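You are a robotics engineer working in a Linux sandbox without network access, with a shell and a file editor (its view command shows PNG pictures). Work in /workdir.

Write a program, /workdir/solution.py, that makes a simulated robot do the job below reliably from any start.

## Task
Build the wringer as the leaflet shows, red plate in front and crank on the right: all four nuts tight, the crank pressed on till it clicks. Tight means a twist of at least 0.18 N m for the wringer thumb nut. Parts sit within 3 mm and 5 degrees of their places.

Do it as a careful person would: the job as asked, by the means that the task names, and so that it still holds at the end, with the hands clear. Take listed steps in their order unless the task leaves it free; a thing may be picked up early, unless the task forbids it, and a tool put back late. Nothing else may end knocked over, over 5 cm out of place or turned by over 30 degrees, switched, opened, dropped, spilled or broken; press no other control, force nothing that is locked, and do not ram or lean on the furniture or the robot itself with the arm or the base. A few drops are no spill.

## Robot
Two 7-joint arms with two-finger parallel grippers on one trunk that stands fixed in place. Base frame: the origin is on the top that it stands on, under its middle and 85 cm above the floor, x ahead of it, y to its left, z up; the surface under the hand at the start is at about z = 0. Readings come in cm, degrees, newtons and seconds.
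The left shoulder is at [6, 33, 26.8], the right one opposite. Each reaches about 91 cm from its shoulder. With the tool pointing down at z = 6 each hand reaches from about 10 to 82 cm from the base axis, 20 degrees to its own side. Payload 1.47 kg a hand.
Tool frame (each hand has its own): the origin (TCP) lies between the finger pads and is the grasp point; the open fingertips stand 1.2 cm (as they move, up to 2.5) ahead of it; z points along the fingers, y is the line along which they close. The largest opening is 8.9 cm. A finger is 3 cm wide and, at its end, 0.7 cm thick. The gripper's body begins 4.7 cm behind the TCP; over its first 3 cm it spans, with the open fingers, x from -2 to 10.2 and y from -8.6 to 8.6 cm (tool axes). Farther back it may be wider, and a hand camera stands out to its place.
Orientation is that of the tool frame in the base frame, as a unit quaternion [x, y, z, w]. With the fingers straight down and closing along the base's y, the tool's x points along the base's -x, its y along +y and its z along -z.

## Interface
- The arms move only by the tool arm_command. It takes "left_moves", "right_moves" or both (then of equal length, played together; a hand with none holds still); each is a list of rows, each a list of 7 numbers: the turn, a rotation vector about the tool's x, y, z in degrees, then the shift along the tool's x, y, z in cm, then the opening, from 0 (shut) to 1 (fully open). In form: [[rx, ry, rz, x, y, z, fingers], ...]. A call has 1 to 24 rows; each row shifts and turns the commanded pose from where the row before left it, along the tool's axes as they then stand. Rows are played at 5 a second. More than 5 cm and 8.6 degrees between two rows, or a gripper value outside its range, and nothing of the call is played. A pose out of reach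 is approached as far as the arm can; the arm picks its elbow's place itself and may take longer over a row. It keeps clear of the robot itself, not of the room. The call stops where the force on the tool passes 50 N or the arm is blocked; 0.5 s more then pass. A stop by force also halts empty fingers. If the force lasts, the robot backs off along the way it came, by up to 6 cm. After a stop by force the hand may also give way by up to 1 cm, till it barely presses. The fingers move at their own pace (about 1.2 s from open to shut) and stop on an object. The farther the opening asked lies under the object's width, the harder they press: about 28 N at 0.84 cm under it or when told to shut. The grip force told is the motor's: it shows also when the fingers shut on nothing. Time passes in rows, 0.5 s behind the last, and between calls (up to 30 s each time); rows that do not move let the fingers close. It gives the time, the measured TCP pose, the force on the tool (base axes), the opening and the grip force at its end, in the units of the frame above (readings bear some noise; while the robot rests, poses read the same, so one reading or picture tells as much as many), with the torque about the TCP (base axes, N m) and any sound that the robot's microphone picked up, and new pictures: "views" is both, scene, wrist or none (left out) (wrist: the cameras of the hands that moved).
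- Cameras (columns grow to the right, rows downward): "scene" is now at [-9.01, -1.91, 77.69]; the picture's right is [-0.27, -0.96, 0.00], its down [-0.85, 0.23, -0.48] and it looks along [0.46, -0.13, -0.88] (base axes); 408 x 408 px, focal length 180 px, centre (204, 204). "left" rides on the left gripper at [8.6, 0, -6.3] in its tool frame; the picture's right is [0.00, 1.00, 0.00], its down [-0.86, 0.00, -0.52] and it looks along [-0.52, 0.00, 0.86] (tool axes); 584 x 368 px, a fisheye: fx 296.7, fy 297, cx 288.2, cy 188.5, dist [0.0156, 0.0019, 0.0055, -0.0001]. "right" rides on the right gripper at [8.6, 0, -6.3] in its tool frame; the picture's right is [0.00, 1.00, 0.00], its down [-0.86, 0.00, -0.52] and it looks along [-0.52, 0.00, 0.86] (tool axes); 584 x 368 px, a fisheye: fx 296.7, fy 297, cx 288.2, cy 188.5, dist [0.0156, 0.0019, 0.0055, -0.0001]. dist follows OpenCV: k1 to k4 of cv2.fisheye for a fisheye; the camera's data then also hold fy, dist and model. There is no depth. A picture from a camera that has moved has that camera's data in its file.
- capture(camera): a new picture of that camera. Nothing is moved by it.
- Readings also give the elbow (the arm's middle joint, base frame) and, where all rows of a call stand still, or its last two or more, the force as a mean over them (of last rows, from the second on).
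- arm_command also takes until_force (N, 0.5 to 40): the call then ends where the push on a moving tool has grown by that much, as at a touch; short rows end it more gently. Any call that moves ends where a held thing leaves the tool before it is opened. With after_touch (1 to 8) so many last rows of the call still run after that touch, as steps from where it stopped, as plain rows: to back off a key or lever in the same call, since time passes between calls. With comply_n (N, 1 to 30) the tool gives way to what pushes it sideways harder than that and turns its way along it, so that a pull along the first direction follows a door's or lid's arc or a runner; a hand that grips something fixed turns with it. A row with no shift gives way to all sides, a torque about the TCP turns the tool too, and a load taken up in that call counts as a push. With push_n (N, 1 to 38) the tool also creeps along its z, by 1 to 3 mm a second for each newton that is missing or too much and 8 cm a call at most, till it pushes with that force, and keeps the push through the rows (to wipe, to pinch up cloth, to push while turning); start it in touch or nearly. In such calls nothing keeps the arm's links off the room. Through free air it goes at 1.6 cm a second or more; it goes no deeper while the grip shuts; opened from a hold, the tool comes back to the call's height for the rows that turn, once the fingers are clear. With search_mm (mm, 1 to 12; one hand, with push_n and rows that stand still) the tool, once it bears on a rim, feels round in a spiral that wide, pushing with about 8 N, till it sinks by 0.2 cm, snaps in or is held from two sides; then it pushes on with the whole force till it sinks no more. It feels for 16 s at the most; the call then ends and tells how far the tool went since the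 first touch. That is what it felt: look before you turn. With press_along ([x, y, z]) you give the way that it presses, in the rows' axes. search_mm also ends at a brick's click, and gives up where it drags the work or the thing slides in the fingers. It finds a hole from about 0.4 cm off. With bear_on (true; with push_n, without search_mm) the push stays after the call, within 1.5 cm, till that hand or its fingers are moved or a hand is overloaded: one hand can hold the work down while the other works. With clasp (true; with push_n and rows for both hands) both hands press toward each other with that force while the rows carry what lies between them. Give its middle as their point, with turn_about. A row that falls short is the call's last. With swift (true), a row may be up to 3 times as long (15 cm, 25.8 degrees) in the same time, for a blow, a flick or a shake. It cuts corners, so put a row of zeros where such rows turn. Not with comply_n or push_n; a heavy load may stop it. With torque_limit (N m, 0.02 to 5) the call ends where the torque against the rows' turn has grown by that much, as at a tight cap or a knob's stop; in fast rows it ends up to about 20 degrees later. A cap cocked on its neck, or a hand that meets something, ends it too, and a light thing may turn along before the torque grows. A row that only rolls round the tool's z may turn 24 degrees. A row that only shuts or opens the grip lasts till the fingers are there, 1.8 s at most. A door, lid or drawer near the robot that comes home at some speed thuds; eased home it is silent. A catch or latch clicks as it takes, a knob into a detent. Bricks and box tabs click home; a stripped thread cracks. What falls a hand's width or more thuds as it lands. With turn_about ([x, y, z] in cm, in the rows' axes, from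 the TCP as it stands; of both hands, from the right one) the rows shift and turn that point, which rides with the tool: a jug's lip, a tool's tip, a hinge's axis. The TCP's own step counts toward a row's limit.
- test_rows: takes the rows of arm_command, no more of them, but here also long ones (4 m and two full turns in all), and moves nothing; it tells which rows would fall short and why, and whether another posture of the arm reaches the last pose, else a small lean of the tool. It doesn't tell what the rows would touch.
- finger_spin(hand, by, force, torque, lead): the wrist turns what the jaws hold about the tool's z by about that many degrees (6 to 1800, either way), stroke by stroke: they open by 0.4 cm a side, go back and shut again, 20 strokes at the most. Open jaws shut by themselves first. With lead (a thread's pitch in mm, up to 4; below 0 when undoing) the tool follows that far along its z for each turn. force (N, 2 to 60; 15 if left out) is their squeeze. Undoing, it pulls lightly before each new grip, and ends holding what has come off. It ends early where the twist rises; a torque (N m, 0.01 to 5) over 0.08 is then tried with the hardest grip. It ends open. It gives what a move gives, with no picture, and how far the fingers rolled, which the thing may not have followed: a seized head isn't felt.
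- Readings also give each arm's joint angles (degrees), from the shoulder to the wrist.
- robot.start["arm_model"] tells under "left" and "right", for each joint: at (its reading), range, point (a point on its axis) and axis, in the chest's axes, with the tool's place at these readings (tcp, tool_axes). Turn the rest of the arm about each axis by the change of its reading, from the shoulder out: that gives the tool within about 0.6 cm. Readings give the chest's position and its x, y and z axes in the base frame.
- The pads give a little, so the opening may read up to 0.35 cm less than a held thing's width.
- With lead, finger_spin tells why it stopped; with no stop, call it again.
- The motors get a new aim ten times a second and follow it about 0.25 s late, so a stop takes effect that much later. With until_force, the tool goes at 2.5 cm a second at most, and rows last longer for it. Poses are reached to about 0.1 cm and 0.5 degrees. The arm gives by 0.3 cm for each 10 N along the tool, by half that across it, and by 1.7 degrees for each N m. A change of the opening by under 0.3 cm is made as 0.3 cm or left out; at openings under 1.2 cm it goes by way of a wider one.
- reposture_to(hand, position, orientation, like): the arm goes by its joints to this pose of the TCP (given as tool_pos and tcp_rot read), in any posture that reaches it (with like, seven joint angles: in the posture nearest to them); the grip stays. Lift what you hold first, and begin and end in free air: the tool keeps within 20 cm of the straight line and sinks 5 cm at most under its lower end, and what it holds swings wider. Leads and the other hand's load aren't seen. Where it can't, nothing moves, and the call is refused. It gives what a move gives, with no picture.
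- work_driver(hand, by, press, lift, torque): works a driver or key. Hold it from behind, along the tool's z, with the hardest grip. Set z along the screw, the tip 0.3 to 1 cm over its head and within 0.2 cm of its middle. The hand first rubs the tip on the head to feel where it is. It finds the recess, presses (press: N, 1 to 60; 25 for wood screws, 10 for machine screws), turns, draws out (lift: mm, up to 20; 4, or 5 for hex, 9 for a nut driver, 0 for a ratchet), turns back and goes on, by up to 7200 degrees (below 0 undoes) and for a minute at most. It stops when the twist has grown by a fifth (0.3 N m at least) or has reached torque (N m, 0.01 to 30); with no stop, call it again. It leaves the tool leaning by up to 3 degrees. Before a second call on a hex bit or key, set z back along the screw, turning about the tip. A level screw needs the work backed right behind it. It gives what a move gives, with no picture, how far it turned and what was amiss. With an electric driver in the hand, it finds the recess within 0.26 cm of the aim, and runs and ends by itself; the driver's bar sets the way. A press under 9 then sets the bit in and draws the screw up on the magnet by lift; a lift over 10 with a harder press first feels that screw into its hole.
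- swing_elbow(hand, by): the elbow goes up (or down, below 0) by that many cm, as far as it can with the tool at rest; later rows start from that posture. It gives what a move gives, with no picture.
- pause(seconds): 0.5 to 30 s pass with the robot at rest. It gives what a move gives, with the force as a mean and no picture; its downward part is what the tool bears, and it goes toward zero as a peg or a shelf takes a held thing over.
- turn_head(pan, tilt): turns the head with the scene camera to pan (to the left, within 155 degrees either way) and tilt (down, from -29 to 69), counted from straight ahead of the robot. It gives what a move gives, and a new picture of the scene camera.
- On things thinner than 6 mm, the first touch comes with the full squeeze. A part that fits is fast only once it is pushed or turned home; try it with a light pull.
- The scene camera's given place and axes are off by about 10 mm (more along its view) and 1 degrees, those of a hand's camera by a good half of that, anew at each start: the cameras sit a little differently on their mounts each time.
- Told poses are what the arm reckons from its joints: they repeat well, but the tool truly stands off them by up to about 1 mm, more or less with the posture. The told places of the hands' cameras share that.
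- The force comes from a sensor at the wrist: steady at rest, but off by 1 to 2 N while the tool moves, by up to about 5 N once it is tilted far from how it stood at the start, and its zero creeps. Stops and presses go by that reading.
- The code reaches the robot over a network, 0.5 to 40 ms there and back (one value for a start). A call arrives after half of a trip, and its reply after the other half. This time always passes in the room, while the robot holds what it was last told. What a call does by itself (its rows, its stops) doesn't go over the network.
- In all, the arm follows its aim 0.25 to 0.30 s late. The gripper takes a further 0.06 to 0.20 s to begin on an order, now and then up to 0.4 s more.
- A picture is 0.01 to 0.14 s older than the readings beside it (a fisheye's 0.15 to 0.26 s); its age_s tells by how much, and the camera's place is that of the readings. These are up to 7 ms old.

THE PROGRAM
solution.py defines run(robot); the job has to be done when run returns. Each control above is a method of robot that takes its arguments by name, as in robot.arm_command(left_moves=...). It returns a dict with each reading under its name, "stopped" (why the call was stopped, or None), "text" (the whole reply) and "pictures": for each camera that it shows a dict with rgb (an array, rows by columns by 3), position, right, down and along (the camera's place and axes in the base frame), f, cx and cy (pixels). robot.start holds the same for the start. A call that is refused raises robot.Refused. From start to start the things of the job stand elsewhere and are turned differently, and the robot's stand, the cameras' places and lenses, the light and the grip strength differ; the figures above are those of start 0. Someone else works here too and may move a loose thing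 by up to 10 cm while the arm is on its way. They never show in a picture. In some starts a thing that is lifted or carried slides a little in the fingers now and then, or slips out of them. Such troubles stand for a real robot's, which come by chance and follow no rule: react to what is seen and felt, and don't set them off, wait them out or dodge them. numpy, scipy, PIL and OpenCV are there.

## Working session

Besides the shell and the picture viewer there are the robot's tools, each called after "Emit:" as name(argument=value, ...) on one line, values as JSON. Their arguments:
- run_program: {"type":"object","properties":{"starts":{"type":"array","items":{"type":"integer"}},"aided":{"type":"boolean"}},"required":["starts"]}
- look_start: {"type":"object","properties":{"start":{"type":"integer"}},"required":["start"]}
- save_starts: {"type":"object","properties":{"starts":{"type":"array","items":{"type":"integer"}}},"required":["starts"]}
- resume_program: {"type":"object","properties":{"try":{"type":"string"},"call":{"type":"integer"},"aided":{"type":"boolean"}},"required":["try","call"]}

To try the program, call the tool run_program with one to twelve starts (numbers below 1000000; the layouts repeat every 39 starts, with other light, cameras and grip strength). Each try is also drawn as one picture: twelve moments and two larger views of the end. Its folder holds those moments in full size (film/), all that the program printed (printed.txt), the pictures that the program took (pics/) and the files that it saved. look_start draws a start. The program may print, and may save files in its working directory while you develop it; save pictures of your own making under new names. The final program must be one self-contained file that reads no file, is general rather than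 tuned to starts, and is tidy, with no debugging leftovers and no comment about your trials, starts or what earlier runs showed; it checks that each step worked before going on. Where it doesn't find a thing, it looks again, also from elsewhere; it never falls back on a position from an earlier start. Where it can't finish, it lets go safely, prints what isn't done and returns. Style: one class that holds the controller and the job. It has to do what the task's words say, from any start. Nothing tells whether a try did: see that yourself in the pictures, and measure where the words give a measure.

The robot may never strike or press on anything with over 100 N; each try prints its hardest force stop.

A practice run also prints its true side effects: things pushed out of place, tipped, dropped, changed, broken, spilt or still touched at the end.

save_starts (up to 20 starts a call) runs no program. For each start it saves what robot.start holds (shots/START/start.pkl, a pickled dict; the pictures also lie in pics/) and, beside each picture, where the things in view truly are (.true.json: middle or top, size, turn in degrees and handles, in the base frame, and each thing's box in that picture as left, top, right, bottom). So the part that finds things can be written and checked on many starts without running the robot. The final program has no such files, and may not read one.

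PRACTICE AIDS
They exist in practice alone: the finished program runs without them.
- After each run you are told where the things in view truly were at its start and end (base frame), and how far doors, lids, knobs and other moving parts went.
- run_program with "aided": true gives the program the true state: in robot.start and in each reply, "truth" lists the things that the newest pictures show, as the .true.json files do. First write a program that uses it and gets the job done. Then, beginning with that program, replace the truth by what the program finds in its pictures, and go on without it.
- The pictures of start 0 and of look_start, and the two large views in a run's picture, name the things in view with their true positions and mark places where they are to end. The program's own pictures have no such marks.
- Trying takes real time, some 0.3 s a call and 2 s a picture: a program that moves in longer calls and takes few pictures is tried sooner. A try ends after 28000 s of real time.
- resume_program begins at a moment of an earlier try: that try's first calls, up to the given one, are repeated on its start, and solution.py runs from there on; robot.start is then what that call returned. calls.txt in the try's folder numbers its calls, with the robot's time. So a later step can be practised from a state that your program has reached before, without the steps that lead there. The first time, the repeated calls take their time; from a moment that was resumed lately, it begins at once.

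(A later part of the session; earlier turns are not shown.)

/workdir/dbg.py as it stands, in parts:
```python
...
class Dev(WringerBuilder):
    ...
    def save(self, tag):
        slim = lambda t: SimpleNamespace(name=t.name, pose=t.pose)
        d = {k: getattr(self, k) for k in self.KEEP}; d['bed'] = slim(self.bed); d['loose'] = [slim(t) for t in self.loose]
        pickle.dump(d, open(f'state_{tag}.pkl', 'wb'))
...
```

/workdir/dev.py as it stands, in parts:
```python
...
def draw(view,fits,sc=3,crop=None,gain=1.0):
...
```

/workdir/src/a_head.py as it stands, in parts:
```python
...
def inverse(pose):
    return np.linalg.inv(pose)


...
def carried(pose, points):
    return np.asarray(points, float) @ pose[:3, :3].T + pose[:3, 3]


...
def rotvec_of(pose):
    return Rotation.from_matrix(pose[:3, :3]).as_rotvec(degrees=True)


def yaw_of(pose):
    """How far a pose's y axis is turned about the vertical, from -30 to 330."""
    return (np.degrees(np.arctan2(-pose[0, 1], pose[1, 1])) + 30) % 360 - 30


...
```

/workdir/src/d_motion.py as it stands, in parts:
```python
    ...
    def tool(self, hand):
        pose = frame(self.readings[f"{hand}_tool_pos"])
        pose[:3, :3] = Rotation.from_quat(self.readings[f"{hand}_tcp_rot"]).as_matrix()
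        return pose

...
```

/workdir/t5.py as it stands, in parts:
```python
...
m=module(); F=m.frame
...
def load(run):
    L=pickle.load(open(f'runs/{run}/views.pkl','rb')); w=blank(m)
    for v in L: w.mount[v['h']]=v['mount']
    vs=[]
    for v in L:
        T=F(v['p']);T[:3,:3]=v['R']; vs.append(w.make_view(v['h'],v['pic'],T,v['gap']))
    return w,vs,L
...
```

```bash
cd /workdir && cat runs/017_start21/log.txt | cut -c1-170 | tail -75; cat sv.py t7.py x3.py
```

```text
 [476|v70] in hand [ 0.04 -0.03 -0.05 -0.02 -0.33  0.  ] e0.63 h0.45 t0.99 s0.58 0.6 [ 0.14 -0.03 -0.21] [ 1.68  0.06 -0.  ]
 [479|v71] in hand [-0.05 -0.    0.09  0.02 -0.09  0.  ] e0.72 h0.57 t0.94 s0.59 0.79 [ 0.17 -0.03 -0.3 ] [2.54 0.12 0.  ]
 [479|v71] bed [ 0.05  0.02 -0.    0.02 -0.02 -0.21] e0.87 h0.00 t0.00 s0.64
 [486|v71] enter  -0.66 [ 0.  -0.3  0.2]
 [487|v71] slide  False [ 0.  -0.3  0. ] [0. 0. 0.] 0.44 [-0.3 -0.1  1. ]
 [489|v71] slide  False [-0.3 -0.1  0. ] [0.   0.09 0.  ] 0.44 [-0.2 -2.9  0.9]
 [491|v71] slide  False [-0.2 -2.9  0. ] [-0.01 -0.1   0.  ] 0.44 [-0.5 -0.3  0.5]
 [493|v71] slide  False [-0.5 -0.3  0. ] [0.08 0.04 0.  ] 0.44 [-0.5 -0.1  0.7]
 [495|v71] slide  False [-0.5 -0.1  0. ] [-0.16 -0.09  0.  ] 0.42 [ 0.  -0.4  0.9]
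 [497|v71] slide  False [ 0.  -0.4  0. ] [0.   0.09 0.  ] 0.42 [-0.2 -0.4  0.7]
 [499|v71] slide  True [-0.2 -0.4  0. ] [ 0.16 -0.09  0.  ] 0.02 [-0.1 -0.1  0.2]
 [500|v71] slide  True [-0.1 -0.1  0. ] [0. 0. 0.] 0.03 [-0.1  0.3  0.1]
 [501|v71] seat  -0.07 [-0.4  0.2  0.7]
 [505|v72] bed [-0.04 -0.03  0.01  0.02 -0.02  0.02] e0.86 h0.00 t0.40 s0.59
 [505|v72] placed [ 0.06 -0.01 -0.03  1.44 -0.01  0.  ] e0.73 h0.45 t1.00 s0.88
== 12 spring (2.6, 11.5, 10.9) call 505 t 908.1 real 1111
 [511|v73] found [ 0. -0.  0. -0.  0. -0.] e0.93 h0.88 t1.00 s1.00 [0.02 0.01 0.  ]
 [519|v73] gripped  left 1.66 [ 0.04 -0.01  0.09]
 [521|v74] in hand [-0.02 -0.08  0.04  0.06 -0.37  0.  ] e0.73 h0.90 t0.94 s0.77 0.56 [ 0.71 -0.07 -0.77] [5.16 0.09 0.01]
 [525|v75] in hand [ 0.05 -0.01 -0.03 -0.02  0.32  0.  ] e0.68 h0.55 t1.00 s0.59 0.78 [ 0.35  0.02 -0.41] [-7.21  0.15 -0.01]
 [525|v75] bed [-0.02  0.06  0.   -0.   -0.01  0.01] e0.78 h0.00 t0.39 s0.53
 [532|v75] enter  0.33 [0.3 0.5 0.5]
 [536|v76] in hand [-0.03  0.02 -0.02  0.03  0.41  0.01] e0.83 h0.80 t0.98 s0.58 0.85 [-0.07 -0.    0.08] [2.22 0.09 0.  ]
 [536|v76] bed [-0.01 -0.02  0.01  0.    0.    0.02] e0.76 h0.00 t0.03 s0.53
 [539|v76] enter  0.36 [0.  0.1 0.5]
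   [stop] 540 stopped in row 3 (left hand): it sank and bears again, or is held from two sides; the commanded pose is now the measured one
 [540|v76] searched  [0.05 0.32 3.44] -1.26  0.0, 0.0], [0.0, 1.0, 0.0], [0.0, 0.0, 1.0]]
head pan, tilt: [-15.3, 60.2]
stopped in row 3 (left hand): it sank and bears again, or is held from two sides; the commanded pose is now the measured one
 [541|v76] slide  False [-0.3 -0.5  0. ] [0. 0. 0.] 0.94 [-0.2  0.1  0.8]
 [543|v76] slide  False [-0.2  0.1  0. ] [0.   0.09 0.  ] 0.96 [-0.4 -0.7  0.7]
 [545|v76] slide  False [-0.4 -0.7  0. ] [-0.   -0.18  0.  ] 0.74 [0.  0.5 0.2]
 [547|v76] slide  True [0.  0.5 0. ] [0.08 0.14 0.  ] 0.17 [-0.8 -2.5  0.6]
 [549|v76] slide  False [-0.8 -2.5  0. ] [-0.03 -0.09  0.  ] 0.83 [-0.1 -0.1  0.1]
 [551|v76] slide  True [-0.1 -0.1  0. ] [0.   0.09 0.  ] 0.07 [-0.9 -1.2  1.9]
 [552|v76] seat  0.42 [-0.5 -0.6  0.8]
 [557|v77] bed [-0.04  0.01 -0.   -0.   -0.   -0.02] e0.81 h0.00 t0.31 s0.57
 [557|v77] placed [ 0.05  0.02 -0.14 -1.5   1.06  0.  ] e0.75 h0.64 t1.00 s0.87
== 13 bridge (0, 0, 13.1) call 557 t 983.5 real 1250
 [560|v78] found [0.   0.   0.   0.   0.01 0.  ] e0.91 h0.94 t0.96 s1.00 [ 0.02  0.05 -0.  ]
 [568|v78] gripped  left 2.81 [ 0.    0.03 -0.05]
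 [570|v79] in hand [-0.05 -0.12 -0.09 -0.    0.92 -0.26] e0.68 h0.44 t0.88 s0.60 0.73 [-0.01 -0.12 -0.03] [-0.98 -1.83  0.26]
 [574|v80] in hand [-0.11  0.04 -0.11 -0.05  0.52 -0.32] e0.76 h0.47 t0.89 s0.57 0.74 [-0.09  0.06 -0.09] [-0.5   0.12  0.33]
 [574|v80] bed [ 0.15 -0.03  0.01 -0.    0.    0.16] e0.82 h0.00 t0.00 s0.22
Trying again: the left hand met something on its way.
    left [ 38.98 -21.79  23.86] 2.81
    right [ 40.72 -33.3   32.15] 2.84
 [588|v82] hunt  bridge [36.48 15.96  1.  ] 1
 [591|v83] found [-0.    0.    0.    0.01 -0.06 -0.  ] e0.94 h1.00 t0.96 s1.00 [ 0.2  -0.02 -0.01]
 [599|v83] gripped  left 2.81 [-0.03  0.01  0.07]
 [601|v84] in hand [-0.11 -0.08 -0.11  0.71  0.77 -0.05] e0.71 h0.50 t0.88 s0.61 0.72 [-0.07 -0.13 -0.05] [-0.96 -1.74 -0.  ]
 [605|v85] in hand [-0.16 -0.01 -0.14 -0.13  0.65 -0.08] e0.66 h0.47 t0.89 s0.58 0.67 [-0.12 -0.   -0.11] [-0.62  0.39  0.09]
 [605|v85] bed [ 0.18 -0.03  0.01 -0.    0.    0.16] e0.81 h0.00 t0.00 s0.23
Trying again: the left hand met something on its way.
    left [ 38.97 -21.78  23.92] 2.81
    right [ 40.73 -33.4   32.14] 2.84
 [620|v87] hunt  bridge [36.5  15.95  1.  ] 1
 [623|v88] found [ 0.   -0.    0.    0.    0.01  0.  ] e0.91 h1.00 t0.95 s1.00 [-0.    0.02 -0.  ]
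 [628|v88] gripped  left 2.81 [ 0.03 -0.02 -0.  ]
 [630|v89] in hand [-0.03 -0.08 -0.14  0.29  0.95  0.08] e0.67 h0.47 t0.88 s0.58 0.74 [ 0.01 -0.1  -0.08] [-1.06 -1.76 -0.1 ]
 [634|v90] in hand [-0.11  0.02 -0.16  0.01  0.72 -0.04] e0.73 h0.50 t0.90 s0.57 0.74 [-0.08  0.02 -0.13] [-0.7   0.    0.05]
 [634|v90] bed [ 0.18 -0.04  0.01 -0.    0.    0.2 ] e0.84 h0.00 t0.00 s0.22
Trying again: the left hand met something on its way.
    left [ 38.95 -21.8   23.93] 2.81
    right [ 40.72 -33.34  32.05] 2.84
 [649|v92] hunt  bridge [36.54 15.99  1.  ] 1
 [652|v93] found [-0.    0.    0.    0.01 -0.    0.  ] e0.91 h1.00 t0.95 s1.00 [-0.01  0.01 -0.  ]
 [660|v93] gripped  left 2.81 [-0.1  -0.04 -0.06]
 [662|v94] in hand [-0.01 -0.09 -0.1  -0.05  0.79 -0.01] e0.72 h0.47 t0.89 s0.58 0.75 [ 0.03 -0.08 -0.06] [-0.9  0.8 -0. ]
 [666|v95] in hand [-0.05 -0.01 -0.13  0.01  0.49  0.04] e0.73 h0.45 t0.89 s0.55 0.74 [-0.03 -0.01 -0.11] [-0.46  0.01 -0.03]
 [666|v95] bed [ 0.2  -0.05  0.01 -0.    0.01  0.11] e0.76 h0.00 t0.00 s0.22
Trying again: the left hand met something on its way.
    left [ 38.94 -21.58  23.82] 2.81
    right [ 40.73 -33.34  32.22] 2.84
unfinished the bridge could not be put in place
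import sys,pickle,numpy as np
from PIL import Image,ImageDraw
# sv.py pkl out scale cols idx[:x0,y0,x1,y1]...   (crop in rotated picture)
L=pickle.load(open(sys.argv[1],'rb')); out,sc,cols=sys.argv[2],float(sys.argv[3]),int(sys.argv[4])
ims=[]
for a in sys.argv[5:]:
    i,*c=a.split(':'); im=Image.fromarray(L[int(i)]['pic']['rgb']).rotate(180)
    if c: im=im.crop(tuple(map(int,c[0].split(','))))
    im=im.resize((int(im.width*sc),int(im.height*sc)),Image.BICUBIC); ImageDraw.Draw(im).text((3,3),i,fill=(255,255,0)); ims.append(im)
w=max(i.width for i in ims);h=max(i.height for i in ims)
o=Image.new('RGB',(w*cols,h*((len(ims)+cols-1)//cols)))
for k,i in enumerate(ims): o.paste(i,(w*(k%cols),h*(k//cols)))
o.save(out)
from t5 import *
from PIL import Image
ims=[]
for run,idx in (('015_start12',(5,6)),('014_start12',(6,)),('012_start12',(2,3,4))):
  w,vs,L=load(run)
  for i in idx:
    start=L[i]['bed']@F((0,-13.9,9.3))
    f=w.fit(vs[i],'stub',start,[.15,.2,.03,.1,.01,.1],(),start[:3,:3]); print(run,i,f.change,f.pose[:3,3],round(f.edges,2),round(f.seen,2))
    ims.append(Image.fromarray(draw(vs[i],[f],6,12)))
o=Image.new('RGB',(sum(i.width for i in ims),max(i.height for i in ims)));x=0
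for i in ims:o.paste(i,(x,0));x+=i.width
o.save('v/a.png')
def run(robot):
    w = Dev(robot); w.restore(); w.calls = 378; h = 'left'; w.opening[h] = 0
    try:
        w.set_fingers(h, 4.0)
        w.glide(h, shifted(w.tool(h), 6 * Z))
        w.built.append(('bridge', frame((0, 0, 13.1))))
        for t in w.loose:
            if t.name == 'crank': t.pose = t.pose @ frame(y=-90)
        held = w.fetch('crank', -1, 90); h = held.hand
        seat = w.bed.pose @ frame((0, -13.9, 9.3))
        at = lambda out, up=0: seat @ frame((0, -out, up)) @ inverse(held.seen)
        w.travel(h, at(2.5, 8)); v = w.see(h); f = w.fit_held(v, held)
        f = w.fit(v, 'stub', seat, [.2, .2, .02, .1, .01, .1], [f], seat[:3, :3]); w.say('stub', f); seat = f.pose
        w.glide(h, at(3.0), stride=0.4, until_force=5)
        w.settle(h, at(3.0)); v = w.see(h); f = w.fit_held(v, held)
        w.say('stub', w.fit(v, 'stub', seat, [.1, .1, .1, .1, .01, .1], [f], seat[:3, :3]))
        w.settle(h, at(1.9)); f0 = w.force(h); goal = at(0)
        def rep(k): 
            F = seat[:3, :3].T @ (w.force(h) - f0)
            print(k, seat[:3, :3].T @ (w.tool(h)[:3, 3] - goal[:3, 3]), F, w.readings[h + '_wrist_torque'], w.gap(h)); return F
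        for k in range(30):
            w.play(h, [[0,0,0,-0.12,0,0], np.zeros(6), np.zeros(6)])
            if rep(k)[1] < -38 or 'click' in w.readings['text']: break
        print([l for l in w.readings['text'].split('\n') if not l.startswith(('left', 'chest', 'head'))], [k for k in w.readings if not k.startswith(('left','right'))])
        v = w.see(h); w.fit_held(v, held)
        for k in range(9):
            w.play(h, [[0,0,0,0.12,0,0], np.zeros(6), np.zeros(6)])
            if rep(k)[1] > 1.5: break
        w.set_fingers(h, 3.3); w.see(h); w.note(robot.pause(seconds=3)); w.see(h)
        w.glide(h, shifted(w.tool(h), 6 * Z)); w.see(h)
    except Unfinished: pass
    finally:
        w.dump()
```

View /workdir/runs/017_start30/film.png

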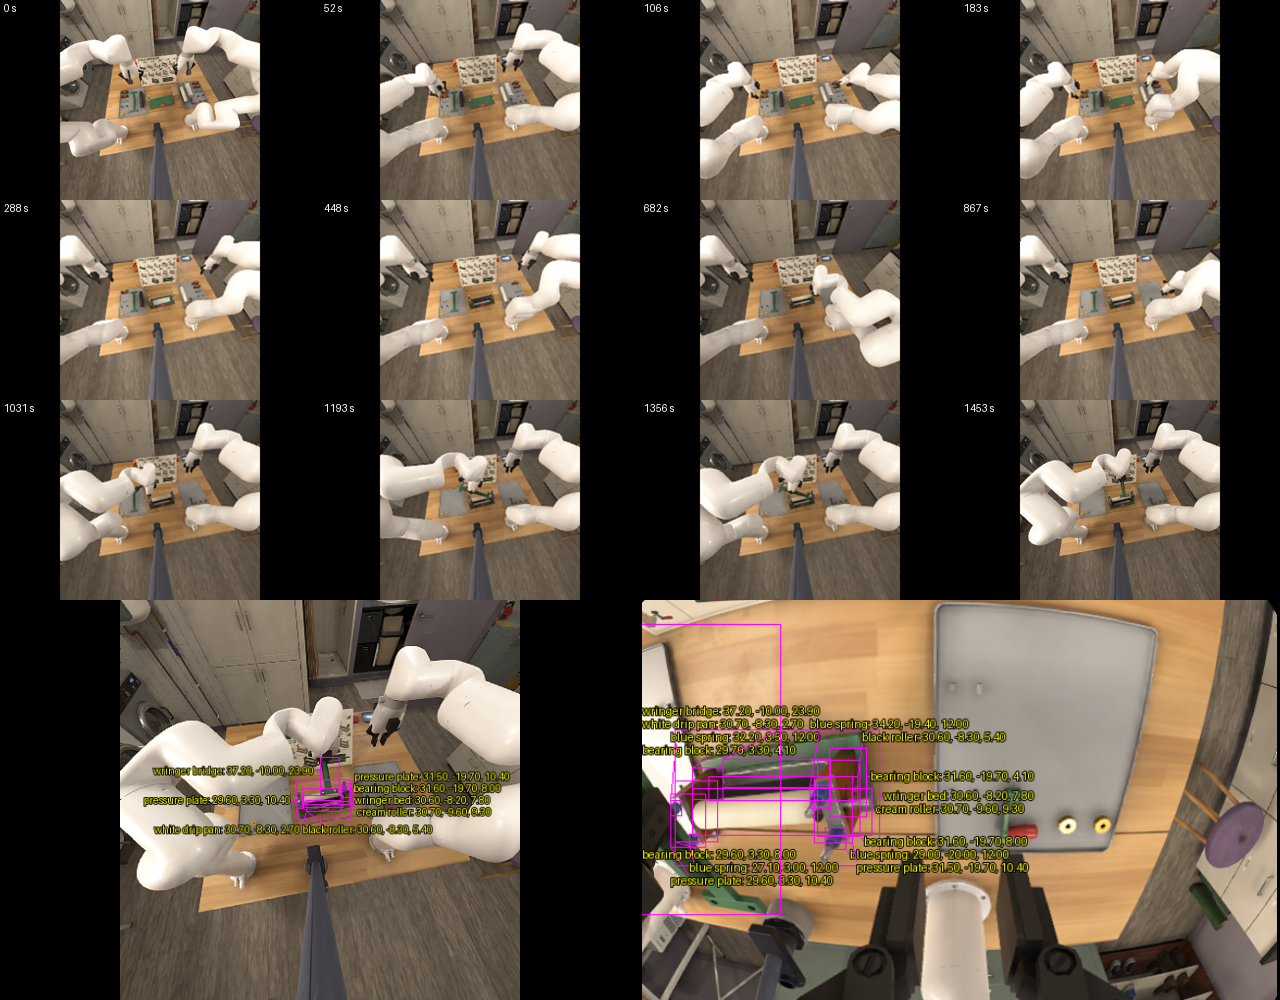

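```bash
cd /workdir && cat runs/017_start30/log.txt | cut -c1-150 | grep -v " found \| bed " | head -130
```

```text
left [-0.89  0.53 -0.78  0.29 -0.36 -0.07  0.1 ] 0.11
right [ 0.48  0.34 -0.35 -0.31  0.01 -0.34  0.05] 0.09
19 parts [30.58 -8.2   0.  ] 203.11500144004822
== 0 pan (0, 0, 2.08) call 58 t 158.5 real 203
 [69|v20] gripped  right 5.6 [ 0.02 -0.06  0.08]
 [71|v21] in hand [-0.2   0.02  0.02 -0.   -0.17  0.37] e0.93 h0.00 t0.72 s0.70 0.93 [-0.21  0.01  0.03] [ 0.09  0.34 -0.37]
 [74|v22] in hand [-0.19  0.01  0.01  0.01 -0.42  0.41] e0.92 h0.00 t0.86 s0.70 0.92 [-0.21  0.    0.01] [ 0.43 -0.02 -0.42]
 [80|v22] laid  [-0.    0.01  0.32] [ 0.   0.1 -0.6]
 [83|v23] in hand [-0.18  0.01 -0.02  0.02 -0.31  0.3 ] e0.92 h0.00 t0.87 s0.70 0.92 [-0.19  0.   -0.02] [ 0.22 -0.28 -0.33]
 [91|v23] laid  [ 0.1  -0.01 -0.  ] [0.1 0.  0.1]
 [95|v24] placed [ 0.11 -0.06  0.06 -0.12  0.45  0.2 ] e0.97 h0.00 t1.00 s1.00
== 1 block (0, 11.5, 2.05) call 95 t 230.5 real 294
 [107|v25] gripped  left 7.6 [-0.02  0.08  0.06]
 [109|v26] in hand [ 0.01  0.07  0.03  0.01 -1.03 -0.04] e0.86 h1.00 t0.99 s0.81 0.86 [-0.07  0.07  0.03] [-1.19  0.    0.07]
 [112|v27] in hand [-0.01 -0.02 -0.01  0.03 -0.82 -0.01] e0.83 h1.00 t0.88 s0.81 0.83 [-0.07 -0.03 -0.01] [-1.01  0.02  0.03]
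 [117|v27] enter  -0.71 [ 0.2  0.  -0.1]
 [118|v27] slide  True [ 0.2  0.  -0. ] [0. 0. 0.] 0.03 [ 0.2 -0.1  0.2]
 [119|v27] slide  True [ 0.2 -0.1  0. ] [0. 0. 0.] -0.01 [ 0.3 -0.5 -0.1]
 [123|v28] placed [-0.05 -0.01  0.09 -1.25 -0.48 -0.01] e0.97 h1.00 t0.73 s0.89
== 2 block (0, -11.5, 2.05) call 123 t 281.0 real 353
 [135|v29] gripped  right 7.6 [ 0.04 -0.03  0.04]
 [137|v30] in hand [-0.01  0.02  0.01 -0.07 -0.61  0.04] e0.86 h0.95 t1.00 s0.81 0.86 [-0.06  0.03  0.  ] [ 0.75  0.1  -0.01]
 [140|v31] in hand [ 0.02  0.01 -0.03  0.01 -0.7   0.07] e0.84 h0.89 t0.93 s0.81 0.84 [-0.04  0.01 -0.03] [ 0.82 -0.07 -0.17]
 [143|v31] enter  -0.69 [0.1 0.1 0.1]
 [144|v31] slide  True [0.1 0.1 0. ] [0. 0. 0.] -0.03 [ 0.2 -0.3  0.4]
 [145|v31] slide  True [ 0.2 -0.3  0. ] [0. 0. 0.] 0.01 [0.1 0.3 0.5]
 [149|v32] placed [-0.01 -0.09  0.02  0.57 -0.12 -0.03] e0.98 h1.00 t0.99 s0.89
== 3 black roller (0, 0, 5.45) call 149 t 330.5 real 410
 [162|v33] gripped  left 3.76 [-0.02  0.05  0.01]
 [164|v34] in hand [-0.1   0.07 -0.01 -0.05 -0.04 -0.13] e0.66 h0.00 t0.38 s0.62 0.67 [-0.11  0.08 -0.01] [0.04 0.14 0.13]
 [168|v35] in hand [-0.    0.06 -0.02 -0.04 -0.14 -0.08] e0.69 h0.00 t0.10 s0.63 0.68 [-0.01  0.06 -0.02] [0.16 0.11 0.09]
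 [176|v35] laid  [ 0.04 -0.09  0.01] [-0.3 -0.1 -2.7]
 [181|v36] placed [ 0.02  0.04 -0.24  0.59  0.05 -0.39] e0.80 h0.00 t0.54 s0.87
== 4 block (0, 11.5, 5.98) call 181 t 385.9 real 463
 [193|v37] gripped  left 7.6 [-0.01  0.   -0.05]
 [195|v38] in hand [-0.02  0.07  0.01 -0.18 -0.98  0.14] e0.87 h1.00 t0.98 s0.80 0.87 [-0.09  0.09  0.  ] [-1.11 -0.19 -0.16]
 [198|v39] in hand [-0.05 -0.02  0.   -0.15 -0.58  0.12] e0.85 h1.00 t0.88 s0.80 0.84 [-0.09 -0.01 -0.  ] [-0.7  -0.18 -0.11]
 [205|v39] enter  -0.65 [ 0.2  0.  -0.2]
 [206|v39] slide  False [ 0.2  0.  -0. ] [0. 0. 0.] 0.48 [-0.2 -0.3  0.5]
 [208|v39] slide  False [-0.2 -0.3  0. ] [0.   0.09 0.  ] 0.49 [-0.2 -1.2  0.4]
 [210|v39] slide  True [-0.2 -1.2  0. ] [-0.   -0.18  0.  ] -0.01 [ 0.1 -0.1 -0.1]
 [211|v39] slide  True [ 0.1 -0.1 -0. ] [0. 0. 0.] 0.04 [0. 0. 0.]
 [215|v40] placed [-0.01  0.03  0.01 -0.92 -0.33  0.44] e0.93 h1.00 t0.85 s0.90
== 5 block (0, -11.5, 5.98) call 215 t 441.0 real 528
 [226|v41] gripped  right 7.6 [ 0.01 -0.03 -0.  ]
 [228|v42] in hand [-0.04 -0.02 -0.02 -0.08 -0.55 -0.13] e0.85 h0.95 t0.99 s0.80 0.86 [-0.07 -0.   -0.04] [1.   0.07 0.2 ]
 [231|v43] in hand [ 0.02  0.01 -0.05  0.05 -0.6  -0.07] e0.84 h0.95 t0.92 s0.81 0.8 [-0.02  0.   -0.06] [ 0.71 -0.04  0.09]
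 [234|v43] enter  -0.61 [-0.6  0.1  0. ]
 [235|v43] slide  True [-0.6  0.1  0. ] [0. 0. 0.] 0.02 [0.  0.1 0. ]
 [236|v43] slide  True [0.  0.1 0. ] [0. 0. 0.] -0.0 [ 0.3  0.4 -0.3]
 [240|v44] placed [ 0.04 -0.08 -0.05  0.01  0.04  0.12] e0.94 h1.00 t1.00 s0.89
== 6 cream roller (0, 0, 9.37) call 240 t 489.1 real 573
 [251|v45] gripped  right 3.8 [ 0.06  0.03 -0.03]
 [253|v46] in hand [-0.04  0.02 -0.04 -0.01 -0.1  -0.12] e0.57 h0.00 t0.44 s0.50 0.56 [-0.04  0.02 -0.05] [0.16 0.04 0.13]
 [256|v47] in hand [-0.02  0.02 -0.02 -0.01  0.2  -0.05] e0.62 h0.00 t0.78 s0.49 0.63 [-0.02  0.02 -0.01] [-0.22  0.04  0.05]
 [261|v47] laid  [-0.06 -0.03  0.01] [ 0.6  0.5 -3.5]
 [265|v48] placed [ 0.06 -0.03  0.02 -0.34 -0.03 -0.09] e0.81 h0.00 t1.00 s0.90
== 7 plate (0, 11.5, 9.9) call 265 t 535.9 real 619
 [279|v49] gripped  left 7.6 [ 0.02  0.   -0.02]
 [281|v50] in hand [-0.09  0.1   0.06 -0.01 -0.36 -0.07] e0.88 h0.95 t1.00 s0.82 0.87 [-0.1   0.1   0.05] [-0.83 -0.    0.13]
 [284|v51] in hand [ 0.03 -0.06 -0.02  0.06 -0.93 -0.04] e0.80 h0.98 t1.00 s0.80 0.8 [-0.01 -0.06 -0.01] [-1.37  0.06 -0.  ]
 [287|v51] enter  -0.54 [-0.1 -0.2  0.4]
 [288|v51] slide  True [-0.1 -0.2  0. ] [0. 0. 0.] -0.08 [-0.2 -0.1  0.4]
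 [289|v51] slide  True [-0.2 -0.1  0. ] [0. 0. 0.] 0.02 [ 0.1 -0.1  0.4]
 [290|v51] seat  0.01 [-0.2  0.1  1.6]
 [294|v52] placed [-0.02  0.08  0.1  -1.76  0.15 -0.12] e0.94 h0.95 t1.00 s0.89
== 8 plate (0, -11.5, 9.9) call 294 t 587.5 real 678
 [304|v53] gripped  right 7.6 [ 0.01 -0.02  0.01]
 [306|v54] in hand [-0.06 -0.    0.11  0.04 -0.35 -0.  ] e0.87 h0.90 t1.00 s0.81 0.82 [-0.12  0.    0.14] [ 0.69 -0.03  0.02]
 [309|v55] in hand [-0.07  0.01  0.08  0.12  0.22 -0.1 ] e0.85 h0.88 t1.00 s0.81 0.77 [-0.12  0.03  0.13] [-0.03 -0.21  0.08]
 [314|v55] enter  -0.73 [-0.2  0.   0. ]
 [315|v55] slide  True [-0.2  0.   0. ] [0. 0. 0.] 0.03 [-0.1  0.2  0. ]
 [316|v55] slide  True [-0.1  0.2  0. ] [0. 0. 0.] -0.04 [0.3 0.4 0. ]
 [317|v55] seat  -0.06 [-0.4  0.5  1.6]
 [321|v56] placed [-0.02 -0.08  0.02  0.04 -0.01 -0.11] e0.97 h0.95 t1.00 s0.88
== 9 spring (-2.6, -11.5, 10.9) call 321 t 639.2 real 745
 [331|v57] gripped  right 1.64 [-0.02  0.02  0.01]
 [333|v58] in hand [ 0.04 -0.04 -0.03 -0.01  0.01 -0.  ] e0.57 h0.38 t0.99 s0.58 0.56 [ 0.18  0.   -0.22] [3.94 0.04 0.02]
 [336|v59] in hand [ 0.04  0.03  0.01 -0.06 -0.49  0.  ] e0.69 h0.57 t0.76 s0.58 0.68 [ 0.52  0.06 -0.46] [-8.74  0.1  -0.05]
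 [343|v59] enter  -0.56 [ 0.   0.5 -0.3]
 [344|v59] slide  False [ 0.   0.5 -0. ] [0. 0. 0.] 0.52 [-0.1  0.6  0.9]
 [346|v59] slide  False [-0.1  0.6  0. ] [0.   0.09 0.  ] 0.5 [-0.3  0.   0.6]
 [348|v59] slide  False [-0.3  0.   0. ] [-0.   -0.18  0.  ] 0.5 [-0.4  0.4  0.3]
 [350|v59] slide  False [-0.4  0.4  0. ] [0.08 0.14 0.  ] 0.49 [-0.7  0.3  0.5]
 [352|v59] slide  True [-0.7  0.3  0. ] [-0.16 -0.09  0.  ] 0.03 [0.  0.3 0. ]
 [353|v59] slide  True [0.  0.3 0. ] [0. 0. 0.] -0.16 [0.1 0.6 0.2]
 [354|v59] seat  -0.0 [-0.2  0.2  0.9]
 [358|v60] placed [ 0.03 -0.03 -0.16  0.92  0.16  0.  ] e0.80 h0.55 t1.00 s0.87
== 10 spring (-2.6, 11.5, 10.9) call 358 t 696.9 real 823
 [372|v61] gripped  left 1.64 [ 0.03 -0.03 -0.07]
 [374|v62] in hand [-0.14  0.01 -0.08 -0.03  0.11 -0.  ] e0.47 h0.51 t0.94 s0.59 0.61 [ 0.68  0.17 -0.58] [ 6.82 -0.24 -0.05]
 [377|v63] in hand [ 0.15 -0.13  0.09  0.07  0.17 -0.04] e0.58 h0.63 t1.00 s0.57 0.69 [-0.26 -0.14  0.19] [-11.57   0.15   0.14]
 [384|v63] enter  0.39 [-0.5 -0.3  0. ]
 [387|v64] in hand [ 0.03 -0.01  0.01  0.01 -0.23 -0.  ] e0.61 h0.59 t1.00 s0.57 0.7 [-0.18 -0.06  0.05] [-4.62  0.09  0.07]
 [391|v64] enter  0.3 [ 0.  -0.1  0.6]
   [stop] 392 stopped in row 3 (left hand): it sank and bears again, or is held from two sides; the commanded pose is now the measured one
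 [392|v64] searched  [-0.02  0.32  3.71] -0.99 , 0.0, 0.0], [0.0, 1.0, 0.0], [0.0, 0.0, 1.0]]
head pan, tilt: [-9.6, 62.1]
stopped in row 3 (left hand): it sank and bears again, or is held from two sides; the commanded pose is now the measured one
 [393|v64] slide  False [ 0.5  0.2 -0. ] [0. 0. 0.] 1.19 [ 0.   0.  -0.1]
 [395|v64] slide  False [ 0.  0. -0.] [0.   0.09 0.  ] 1.11 [-0.2 -0.7 -0.2]
 [397|v64] slide  False [-0.2 -0.7 -0. ] [-0.   -0.18  0.  ] 1.14 [-0.4  0.9  0.4]
 [399|v64] slide  False [-0.4  0.9  0. ] [0.08 0.14 0.  ] 1.18 [-0.9  0.7  0.6]
 [401|v64] slide  False [-0.9  0.7  0. ] [-0.16 -0.09  0.  ] 1.1 [-0.3  0.7  0.2]
 [403|v64] slide  False [-0.3  0.7  0. ] [0.   0.09 0.  ] 0.96 [0.6 0.  0.5]
 [405|v64] slide  False [0.6 0.  0. ] [ 0.16 -0.09  0.  ] 1.0 [-0.7  0.4  0.5]
 [407|v64] slide  False [-0.7  0.4  0. ] [-0.08  0.05  0.  ] 0.95 [-0.2 -0.1  0.4]
 [409|v64] slide  False [-0.2 -0.1  0. ] [0.   0.09 0.  ] 0.95 [-0.5 -0.7  0.7]
 [411|v64] slide  False [-0.5 -0.7  0. ] [-0.   -0.18  0.  ] 0.95 [-0.1  0.7  0.6]
 [413|v64] slide  False [-0.1  0.7  0. ] [0.08 0.14 0.  ] 0.97 [-0.9  0.9  1.1]
 [415|v64] slide  False [-0.9  0.9  0. ] [-0.16 -0.09  0.  ] 0.92 [-0.2  0.6  0.7]
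 [417|v64] slide  False [-0.2  0.6  0. ] [0.   0.09 0.  ] 0.92 [-0.4  0.1  0.9]
 [419|v64] slide  False [-0.4  0.1  0. ] [ 0.16 -0.09  0.  ] 0.93 [-0.4  0.1  0.7]
Trying again: the spring stuck on the posts.
    left [27.06  2.67 16.97] 1.64
    right [ 40.03 -32.97  32.02] 2.84
 [435|v66] gripped  left 1.64 [ 0.11 -0.    0.04]
 [437|v67] in hand [ 0.03  0.08  0.05 -0.04  0.11 -0.01] e0.66 h0.90 t0.95 s0.76 0.62 [-0.29  0.06  0.31] [-0.47  0.09  0.01]
 [440|v68] in hand [ 0.01 -0.07 -0.04  0.05  0.06  0.  ] e0.71 h0.60 t1.00 s0.61 0.78 [ 0.09 -0.09 -0.08] [2.01 0.14 0.  ]
 [447|v68] enter  -0.65 [ 0.2 -0.2 -0.1]
 [448|v68] slide  False [ 0.2 -0.2 -0. ] [0. 0. 0.] 0.55 [-0.1  0.   0.4]
 [450|v68] slide  True [-0.1  0.   0. ] [0.   0.09 0.  ] 0.02 [ 0.1 -0.3  0.2]
 [451|v68] slide  True [ 0.1 -0.3  0. ] [0. 0. 0.] 0.02 [ 0.2 -0.3  0. ]
 [452|v68] seat  0.05 [ 0.2 -0.3  0.5]
 [456|v69] placed [ 0.04  0.05 -0.22 -0.68  0.2   0.  ] e0.72 h0.73 t1.00 s0.68
== 11 spring (2.6, -11.5, 10.9) call 456 t 848.9 real 1077
 [466|v70] gripped  right 1.64 [-0.    0.02 -0.02]
 [468|v71] in hand [-0.04 -0.06 -0.04  0.03  0.03 -0.  ] e0.52 h0.43 t0.99 s0.62 0.66 [ 0.46 -0.05 -0.64] [6.1  0.04 0.03]
 [471|v72] in hand [ 0.04  0.02 -0.06 -0.04  0.15  0.01] e0.55 h0.59 t0.75 s0.57 0.75 [ 0.34  0.07 -0.43] [ 3.8   0.   -0.07]
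Trying again: the right hand met something on its way.
```

```bash
cd /workdir && python sv.py runs/017_start30/views.pkl v/a.png 1 2 85 86 95 96 97 93
```

```text
(no output)
```

View /workdir/v/a.png

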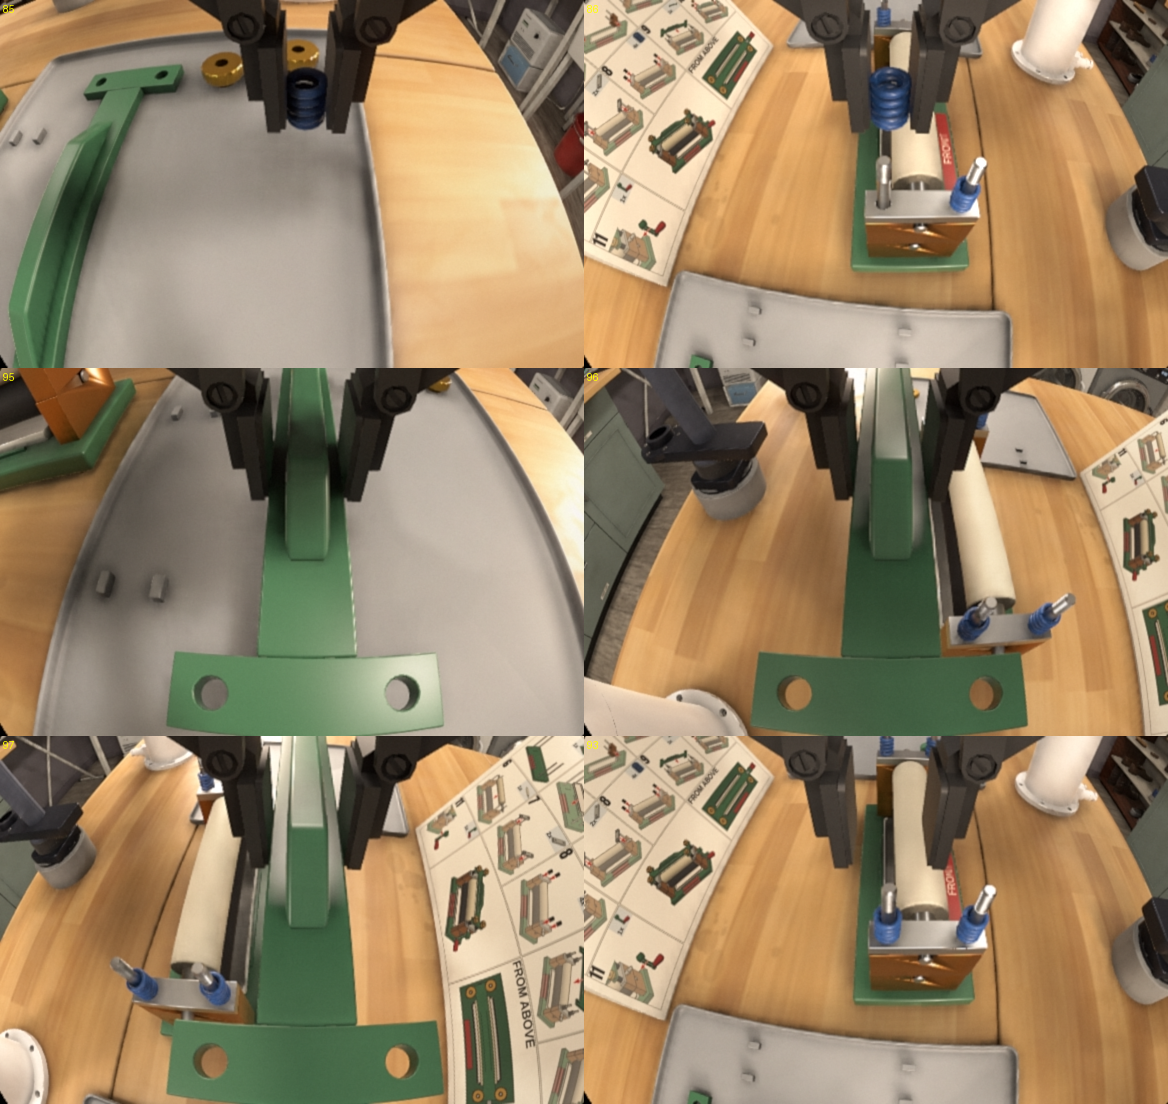

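```bash
cd /workdir && head -22 runs/017_start2/log.txt | cut -c1-170; grep -n -B4 -A8 "missed" runs/017_start21/log.txt | cut -c1-170; cat > t8.py <<'E'
from t5 import *
w,vs,L=load('017_start30')
for i in (25,26,27,28,37,38,39,50,51,84,85,86):
    v=vs[i]; r=m.inverse(v.tool)@v.told
    print(i,v.hand,r[:3,3],m.rotvec_of(r),L[i]['pic'].get('age_s'),v.tool[:3,3], round(m.yaw_of(v.tool)))
print(L[25]['pic'].keys(), L[25]['pic']['right'], L[25]['pic']['position'])
E
python t8.py
```

```text
left [-1.02  0.72  0.01 -0.61 -0.38  0.81  0.04] 0.11
right [ 0.04  0.31 -0.5  -0.14 -0.53 -0.13  0.06] 0.08
19 parts [32.02 -8.46  0.  ] 202.8760416507721
== 0 pan (0, 0, 2.08) call 59 t 159.6 real 203
 [62|v20] found [ 0.  0. -0.  0. -0. -0.] e0.97 h0.00 t1.00 s1.00 [ 0.06  0.02 -0.  ]
 [70|v20] gripped  right 5.6 [ 0.02  0.01 -0.02]
 [72|v21] in hand [-0.26 -0.    0.05  0.05 -0.28  0.03] e0.93 h0.00 t0.47 s0.65 0.9 [ 0.01 -0.01  0.05] [ 0.31 -0.07 -0.04]
   [stop] 73 stopped in row 18 (right hand): the held thing left the tool; the commanded pose is now the measured one
Trying again: the pan slipped out of the fingers.
    left [38.58 31.86 20.66] 8.88
    right [ 23.97 -14.76  23.95] 1.2
 [78|v23] hunt  pan [ 26.   -13.76   1.  ] 0
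 [81|v24] hunt  pan [ 26.   -13.76   1.  ] 0
 [84|v25] hunt  pan [ 26.   -13.76   1.  ] 0
 [89|v26] hunt  pan [30 20  1] 0
 [92|v27] hunt  pan [30 48  1] 1
 [95|v28] found [-0. -0. -0.  0.  0. -0.] e0.64 h0.00 t0.24 s1.00 [-0.69 -0.43 -0.  ]
 [98|v29] hunt  pan [26.   27.44  1.  ] 0
 [101|v30] hunt  pan [26.   27.44  1.  ] 0
 [104|v31] hunt  pan [26.   27.44  1.  ] 0
 [107|v32] hunt  pan [30 20  1] 0
 [110|v33] hunt  pan [30 48  1] 1
104- [335|v52] placed [ 0.05  0.11  0.08 -1.22  0.25  0.24] e0.97 h1.00 t1.00 s0.89
105-== 8 plate (0, -11.5, 9.9) call 335 t 627.6 real 744
106- [341|v53] found [ 0.   -0.    0.   -0.01  0.    0.  ] e0.97 h1.00 t1.00 s1.00 [-0.01 -0.03  0.  ]
107- [349|v53] gripped  right 0.0 [ 0.08 -0.1   0.47]
108:Trying again: the fingers missed the plate.
109-    left [39.99 32.96 31.98] 8.35
110-    right [ 37.6  -57.73   2.85] 8.35
111- [356|v55] found [ 0.01  0.03 -0.   -0.    0.    0.02] e0.00 h0.00 t1.00 s1.00 [ 0.01  0.03 -0.  ]
112- [359|v56] hunt  plate [ 37.63 -57.69   1.  ] 1
113- [363|v57] found [-0. -0.  0. -0.  0.  0.] e0.88 h1.00 t1.00 s1.00 [-0.03 -0.05  0.  ]
114- [371|v57] gripped  right 7.6 [ 0.05  0.02 -0.04]
115- [373|v58] in hand [-0.01 -0.01  0.01 -0.04 -0.95  0.04] e0.86 h0.98 t1.00 s0.80 0.9 [-0.17 -0.    0.09] [2.69 0.12 0.02]
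116- [376|v59] in hand [-0.18  0.03  0.1  -0.09 -0.46 -0.02] e0.79 h0.70 t1.00 s0.81 0.85 [-0.22  0.03  0.12] [0.68 0.15 0.07]
25 left [ 8.558  0.054 -6.269] [-24.418 -24.414  87.624] 0.188 [43.48 30.65 11.49] 180
26 left [ 8.587  0.054 -6.257] [-24.35  -24.327  87.709] 0.179 [43.44 30.68  7.67] 180
27 left [ 8.577 -0.043 -6.282] [-24.418 -24.387  87.703] 0.185 [29.51  3.23 22.95] 275
28 left [ 8.558 -0.074 -6.263] [-24.475 -24.4    87.67 ] 0.185 [29.52  3.19 21.03] 275
37 left [ 8.6    0.091 -6.242] [-24.491 -24.414  87.699] 0.185 [48.95 30.7  11.63] 180
38 left [ 8.555  0.061 -6.265] [-24.412 -24.333  87.639] 0.188 [48.93 30.63  7.49] 180
39 left [ 8.552 -0.05  -6.252] [-24.551 -24.411  87.566] 0.17 [29.52  3.19 22.8 ] 275
50 left [ 8.57   0.102 -6.27 ] [-24.359 -24.376  87.665] 0.188 [37.71 30.64  5.3 ] 180
51 left [ 8.559 -0.078 -6.257] [-24.451 -24.386  87.678] 0.183 [29.5   3.39 20.68] 275
84 left [ 8.552  0.072 -6.253] [-24.367 -24.465  87.688] 0.172 [31.41 32.98 10.55] 180
85 left [ 8.565  0.095 -6.244] [-24.423 -24.425  87.657] 0.176 [31.44 32.87  6.47] 180
86 left [ 8.529 -0.069 -6.257] [-24.394 -24.33   87.636] 0.174 [31.99  3.46 21.87] 275
dict_keys(['position', 'right', 'down', 'along', 'f', 'cx', 'cy', 'fy', 'dist', 'model', 'age_s', 'rgb']) [ 0.005 -1.     0.002] [52.   30.66 17.81]
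```

```bash
cd /workdir && cat > t8.py <<'E'
from t5 import *
for run in ('017_start30','017_start21','017_start2'):
  w,vs,L=load(run)
  for h in ('left','right'):
    V=[v for v in vs if v.hand==h]
    A=np.concatenate([np.c_[v.tool[:3,:3],np.eye(3)] for v in V]); b=np.concatenate([v.told[:3,3]-m.carried(v.tool,m.CAMERA) for v in V])
    x=np.linalg.lstsq(A,b,rcond=None)[0]; r=(A@x-b).reshape(-1,3)
    print(run,h,len(V),x,'raw',b.reshape(-1,3).std(0),'res',r.std(0))
    if run=='017_start30' and h=='left':
        for v,bb in list(zip(V,b.reshape(-1,3)))[:26]: print('   ',v.tool[:3,3].round(0),round(m.yaw_of(v.tool)),bb)
E
python t8.py
```

```text
017_start30 left 88 [ 0.02  -0.002 -0.041 -0.052 -0.07  -0.077] raw [0.017 0.019 0.018] res [0.015 0.016 0.017]
    [36. 33. 28.] 180 [-0.026 -0.06  -0.053]
    [41. 25. 20.] 135 [-0.015 -0.063 -0.039]
    [36. 21. 20.] 90 [-0.059 -0.1   -0.05 ]
    [36. 29. 15.] 90 [-0.051 -0.079 -0.004]
    [44. 25. 18.] 180 [-0.025 -0.052 -0.061]
    [33. 25. 15.] 180 [-0.063 -0.055 -0.02 ]
    [38. 27. 18.] 225 [-0.065 -0.055 -0.043]
    [36. 23. 16.] 270 [-0.04  -0.068 -0.006]
    [36. 29. 21.] 270 [-0.047 -0.045 -0.021]
    [43. 31. 11.] 180 [-0.042 -0.054 -0.031]
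    [43. 31.  8.] 180 [-0.012 -0.054 -0.043]
    [30.  3. 23.] 275 [-0.04  -0.027 -0.019]
    [30.  3. 21.] 275 [-0.07  -0.049 -0.037]
    [38. 12. 18.] 180 [-0.047 -0.06  -0.037]
    [38. 12.  7.] 180 [-0.049 -0.058 -0.039]
    [ 23. -15.  22.] 95 [-0.045 -0.066 -0.019]
    [ 31. -15.  21.] 95 [-0.041 -0.09  -0.039]
    [49. 31. 12.] 180 [ 0.001 -0.091 -0.059]
    [49. 31.  7.] 180 [-0.045 -0.06  -0.035]
    [30.  3. 23.] 275 [-0.046 -0.052 -0.049]
    [30.  3. 21.] 275 [-0.051 -0.032 -0.042]
    [38. 31.  9.] 180 [-0.02  -0.064 -0.05 ]
    [38. 31.  5.] 180 [-0.03  -0.102 -0.03 ]
    [30.  3. 21.] 275 [-0.074 -0.047 -0.043]
    [29.  3. 21.] 274 [-0.1   -0.06  -0.032]
    [32. 33. 11.] 180 [-0.05  -0.083 -0.01 ]
017_start30 right 49 [ 0.019 -0.001 -0.048 -0.003 -0.02  -0.076] raw [0.017 0.019 0.017] res [0.015 0.016 0.017]
017_start21 left 53 [ 0.017  0.002 -0.027 -0.024  0.072 -0.056] raw [0.02  0.018 0.016] res [0.018 0.015 0.016]
017_start21 right 44 [ 0.024 -0.007  0.032 -0.017  0.011  0.007] raw [0.021 0.022 0.018] res [0.018 0.014 0.018]
017_start2 left 156 [ 0.019 -0.     0.014 -0.05   0.09  -0.031] raw [0.019 0.021 0.014] res [0.015 0.017 0.014]
017_start2 right 24 [ 0.017 -0.001 -0.034 -0.018  0.014 -0.063] raw [0.016 0.016 0.013] res [0.014 0.014 0.013]
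```

```bash
cd /workdir && grep -h -A8 "== 0 pan" runs/017_start21/log.txt | cut -c1-150; cat > t9.py <<'E'
from t5 import *
from PIL import Image
# t9.py run out scale cols view[:what] ... draws the logged fits
run,out,sc,cols=sys.argv[1],sys.argv[2],int(sys.argv[3]),int(sys.argv[4])
w,vs,L=load(run); ims=[]
for a in sys.argv[5:]:
    i,*k=a.split(':'); i=int(i)
    fs=[m.SimpleNamespace(debug=f[3]) for f in L[i].get('fits',[]) if not k or f[0].startswith(k[0])]
    ims.append(Image.fromarray(draw(vs[i],fs,sc,15)))
W=max(i.width for i in ims);H=max(i.height for i in ims)
o=Image.new('RGB',(W*cols,H*((len(ims)+cols-1)//cols)))
for k,i in enumerate(ims): o.paste(i,(W*(k%cols),H*(k//cols)))
o.save(out); print(o.size)
E
python t9.py 017_start30 v/a.png 2 3 20 21:in 22:in
```

```text
== 0 pan (0, 0, 2.08) call 58 t 157.9 real 200
 [61|v20] found [ 0. -0. -0. -0.  0. -0.] e0.95 h0.00 t1.00 s1.00 [ 0.05  0.   -0.  ]
 [69|v20] gripped  right 5.62 [0.01 0.   0.07]
 [71|v21] in hand [-0.06 -0.01  0.1   0.01 -0.27  0.13] e0.92 h0.00 t0.90 s0.76 0.92 [-0.07 -0.01  0.12] [ 0.12  0.19 -0.1 ]
 [74|v22] in hand [-0.04  0.01  0.04 -0.03 -0.26  0.05] e0.92 h0.00 t0.86 s0.75 0.93 [-0.28  0.02  0.04] [ 0.35  0.06 -0.06]
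 [74|v22] bed [-0.03 -0.03  0.    0.    0.01  0.12] e0.80 h0.00 t0.00 s0.24
 [77|v23] in hand [-0.04  0.03  0.05 -0.06 -0.42  0.16] e0.92 h0.00 t0.78 s0.76 0.94 [-0.29  0.04  0.06] [ 0.32  0.26 -0.13]
 [77|v23] bed [-0.06  0.04 -0.    0.02  0.02  0.15] e0.85 h0.00 t0.86 s0.60
 [85|v23] laid  [0.01 0.05 0.  ] [-0.3  0.4  0.4]
(1374, 636)
```

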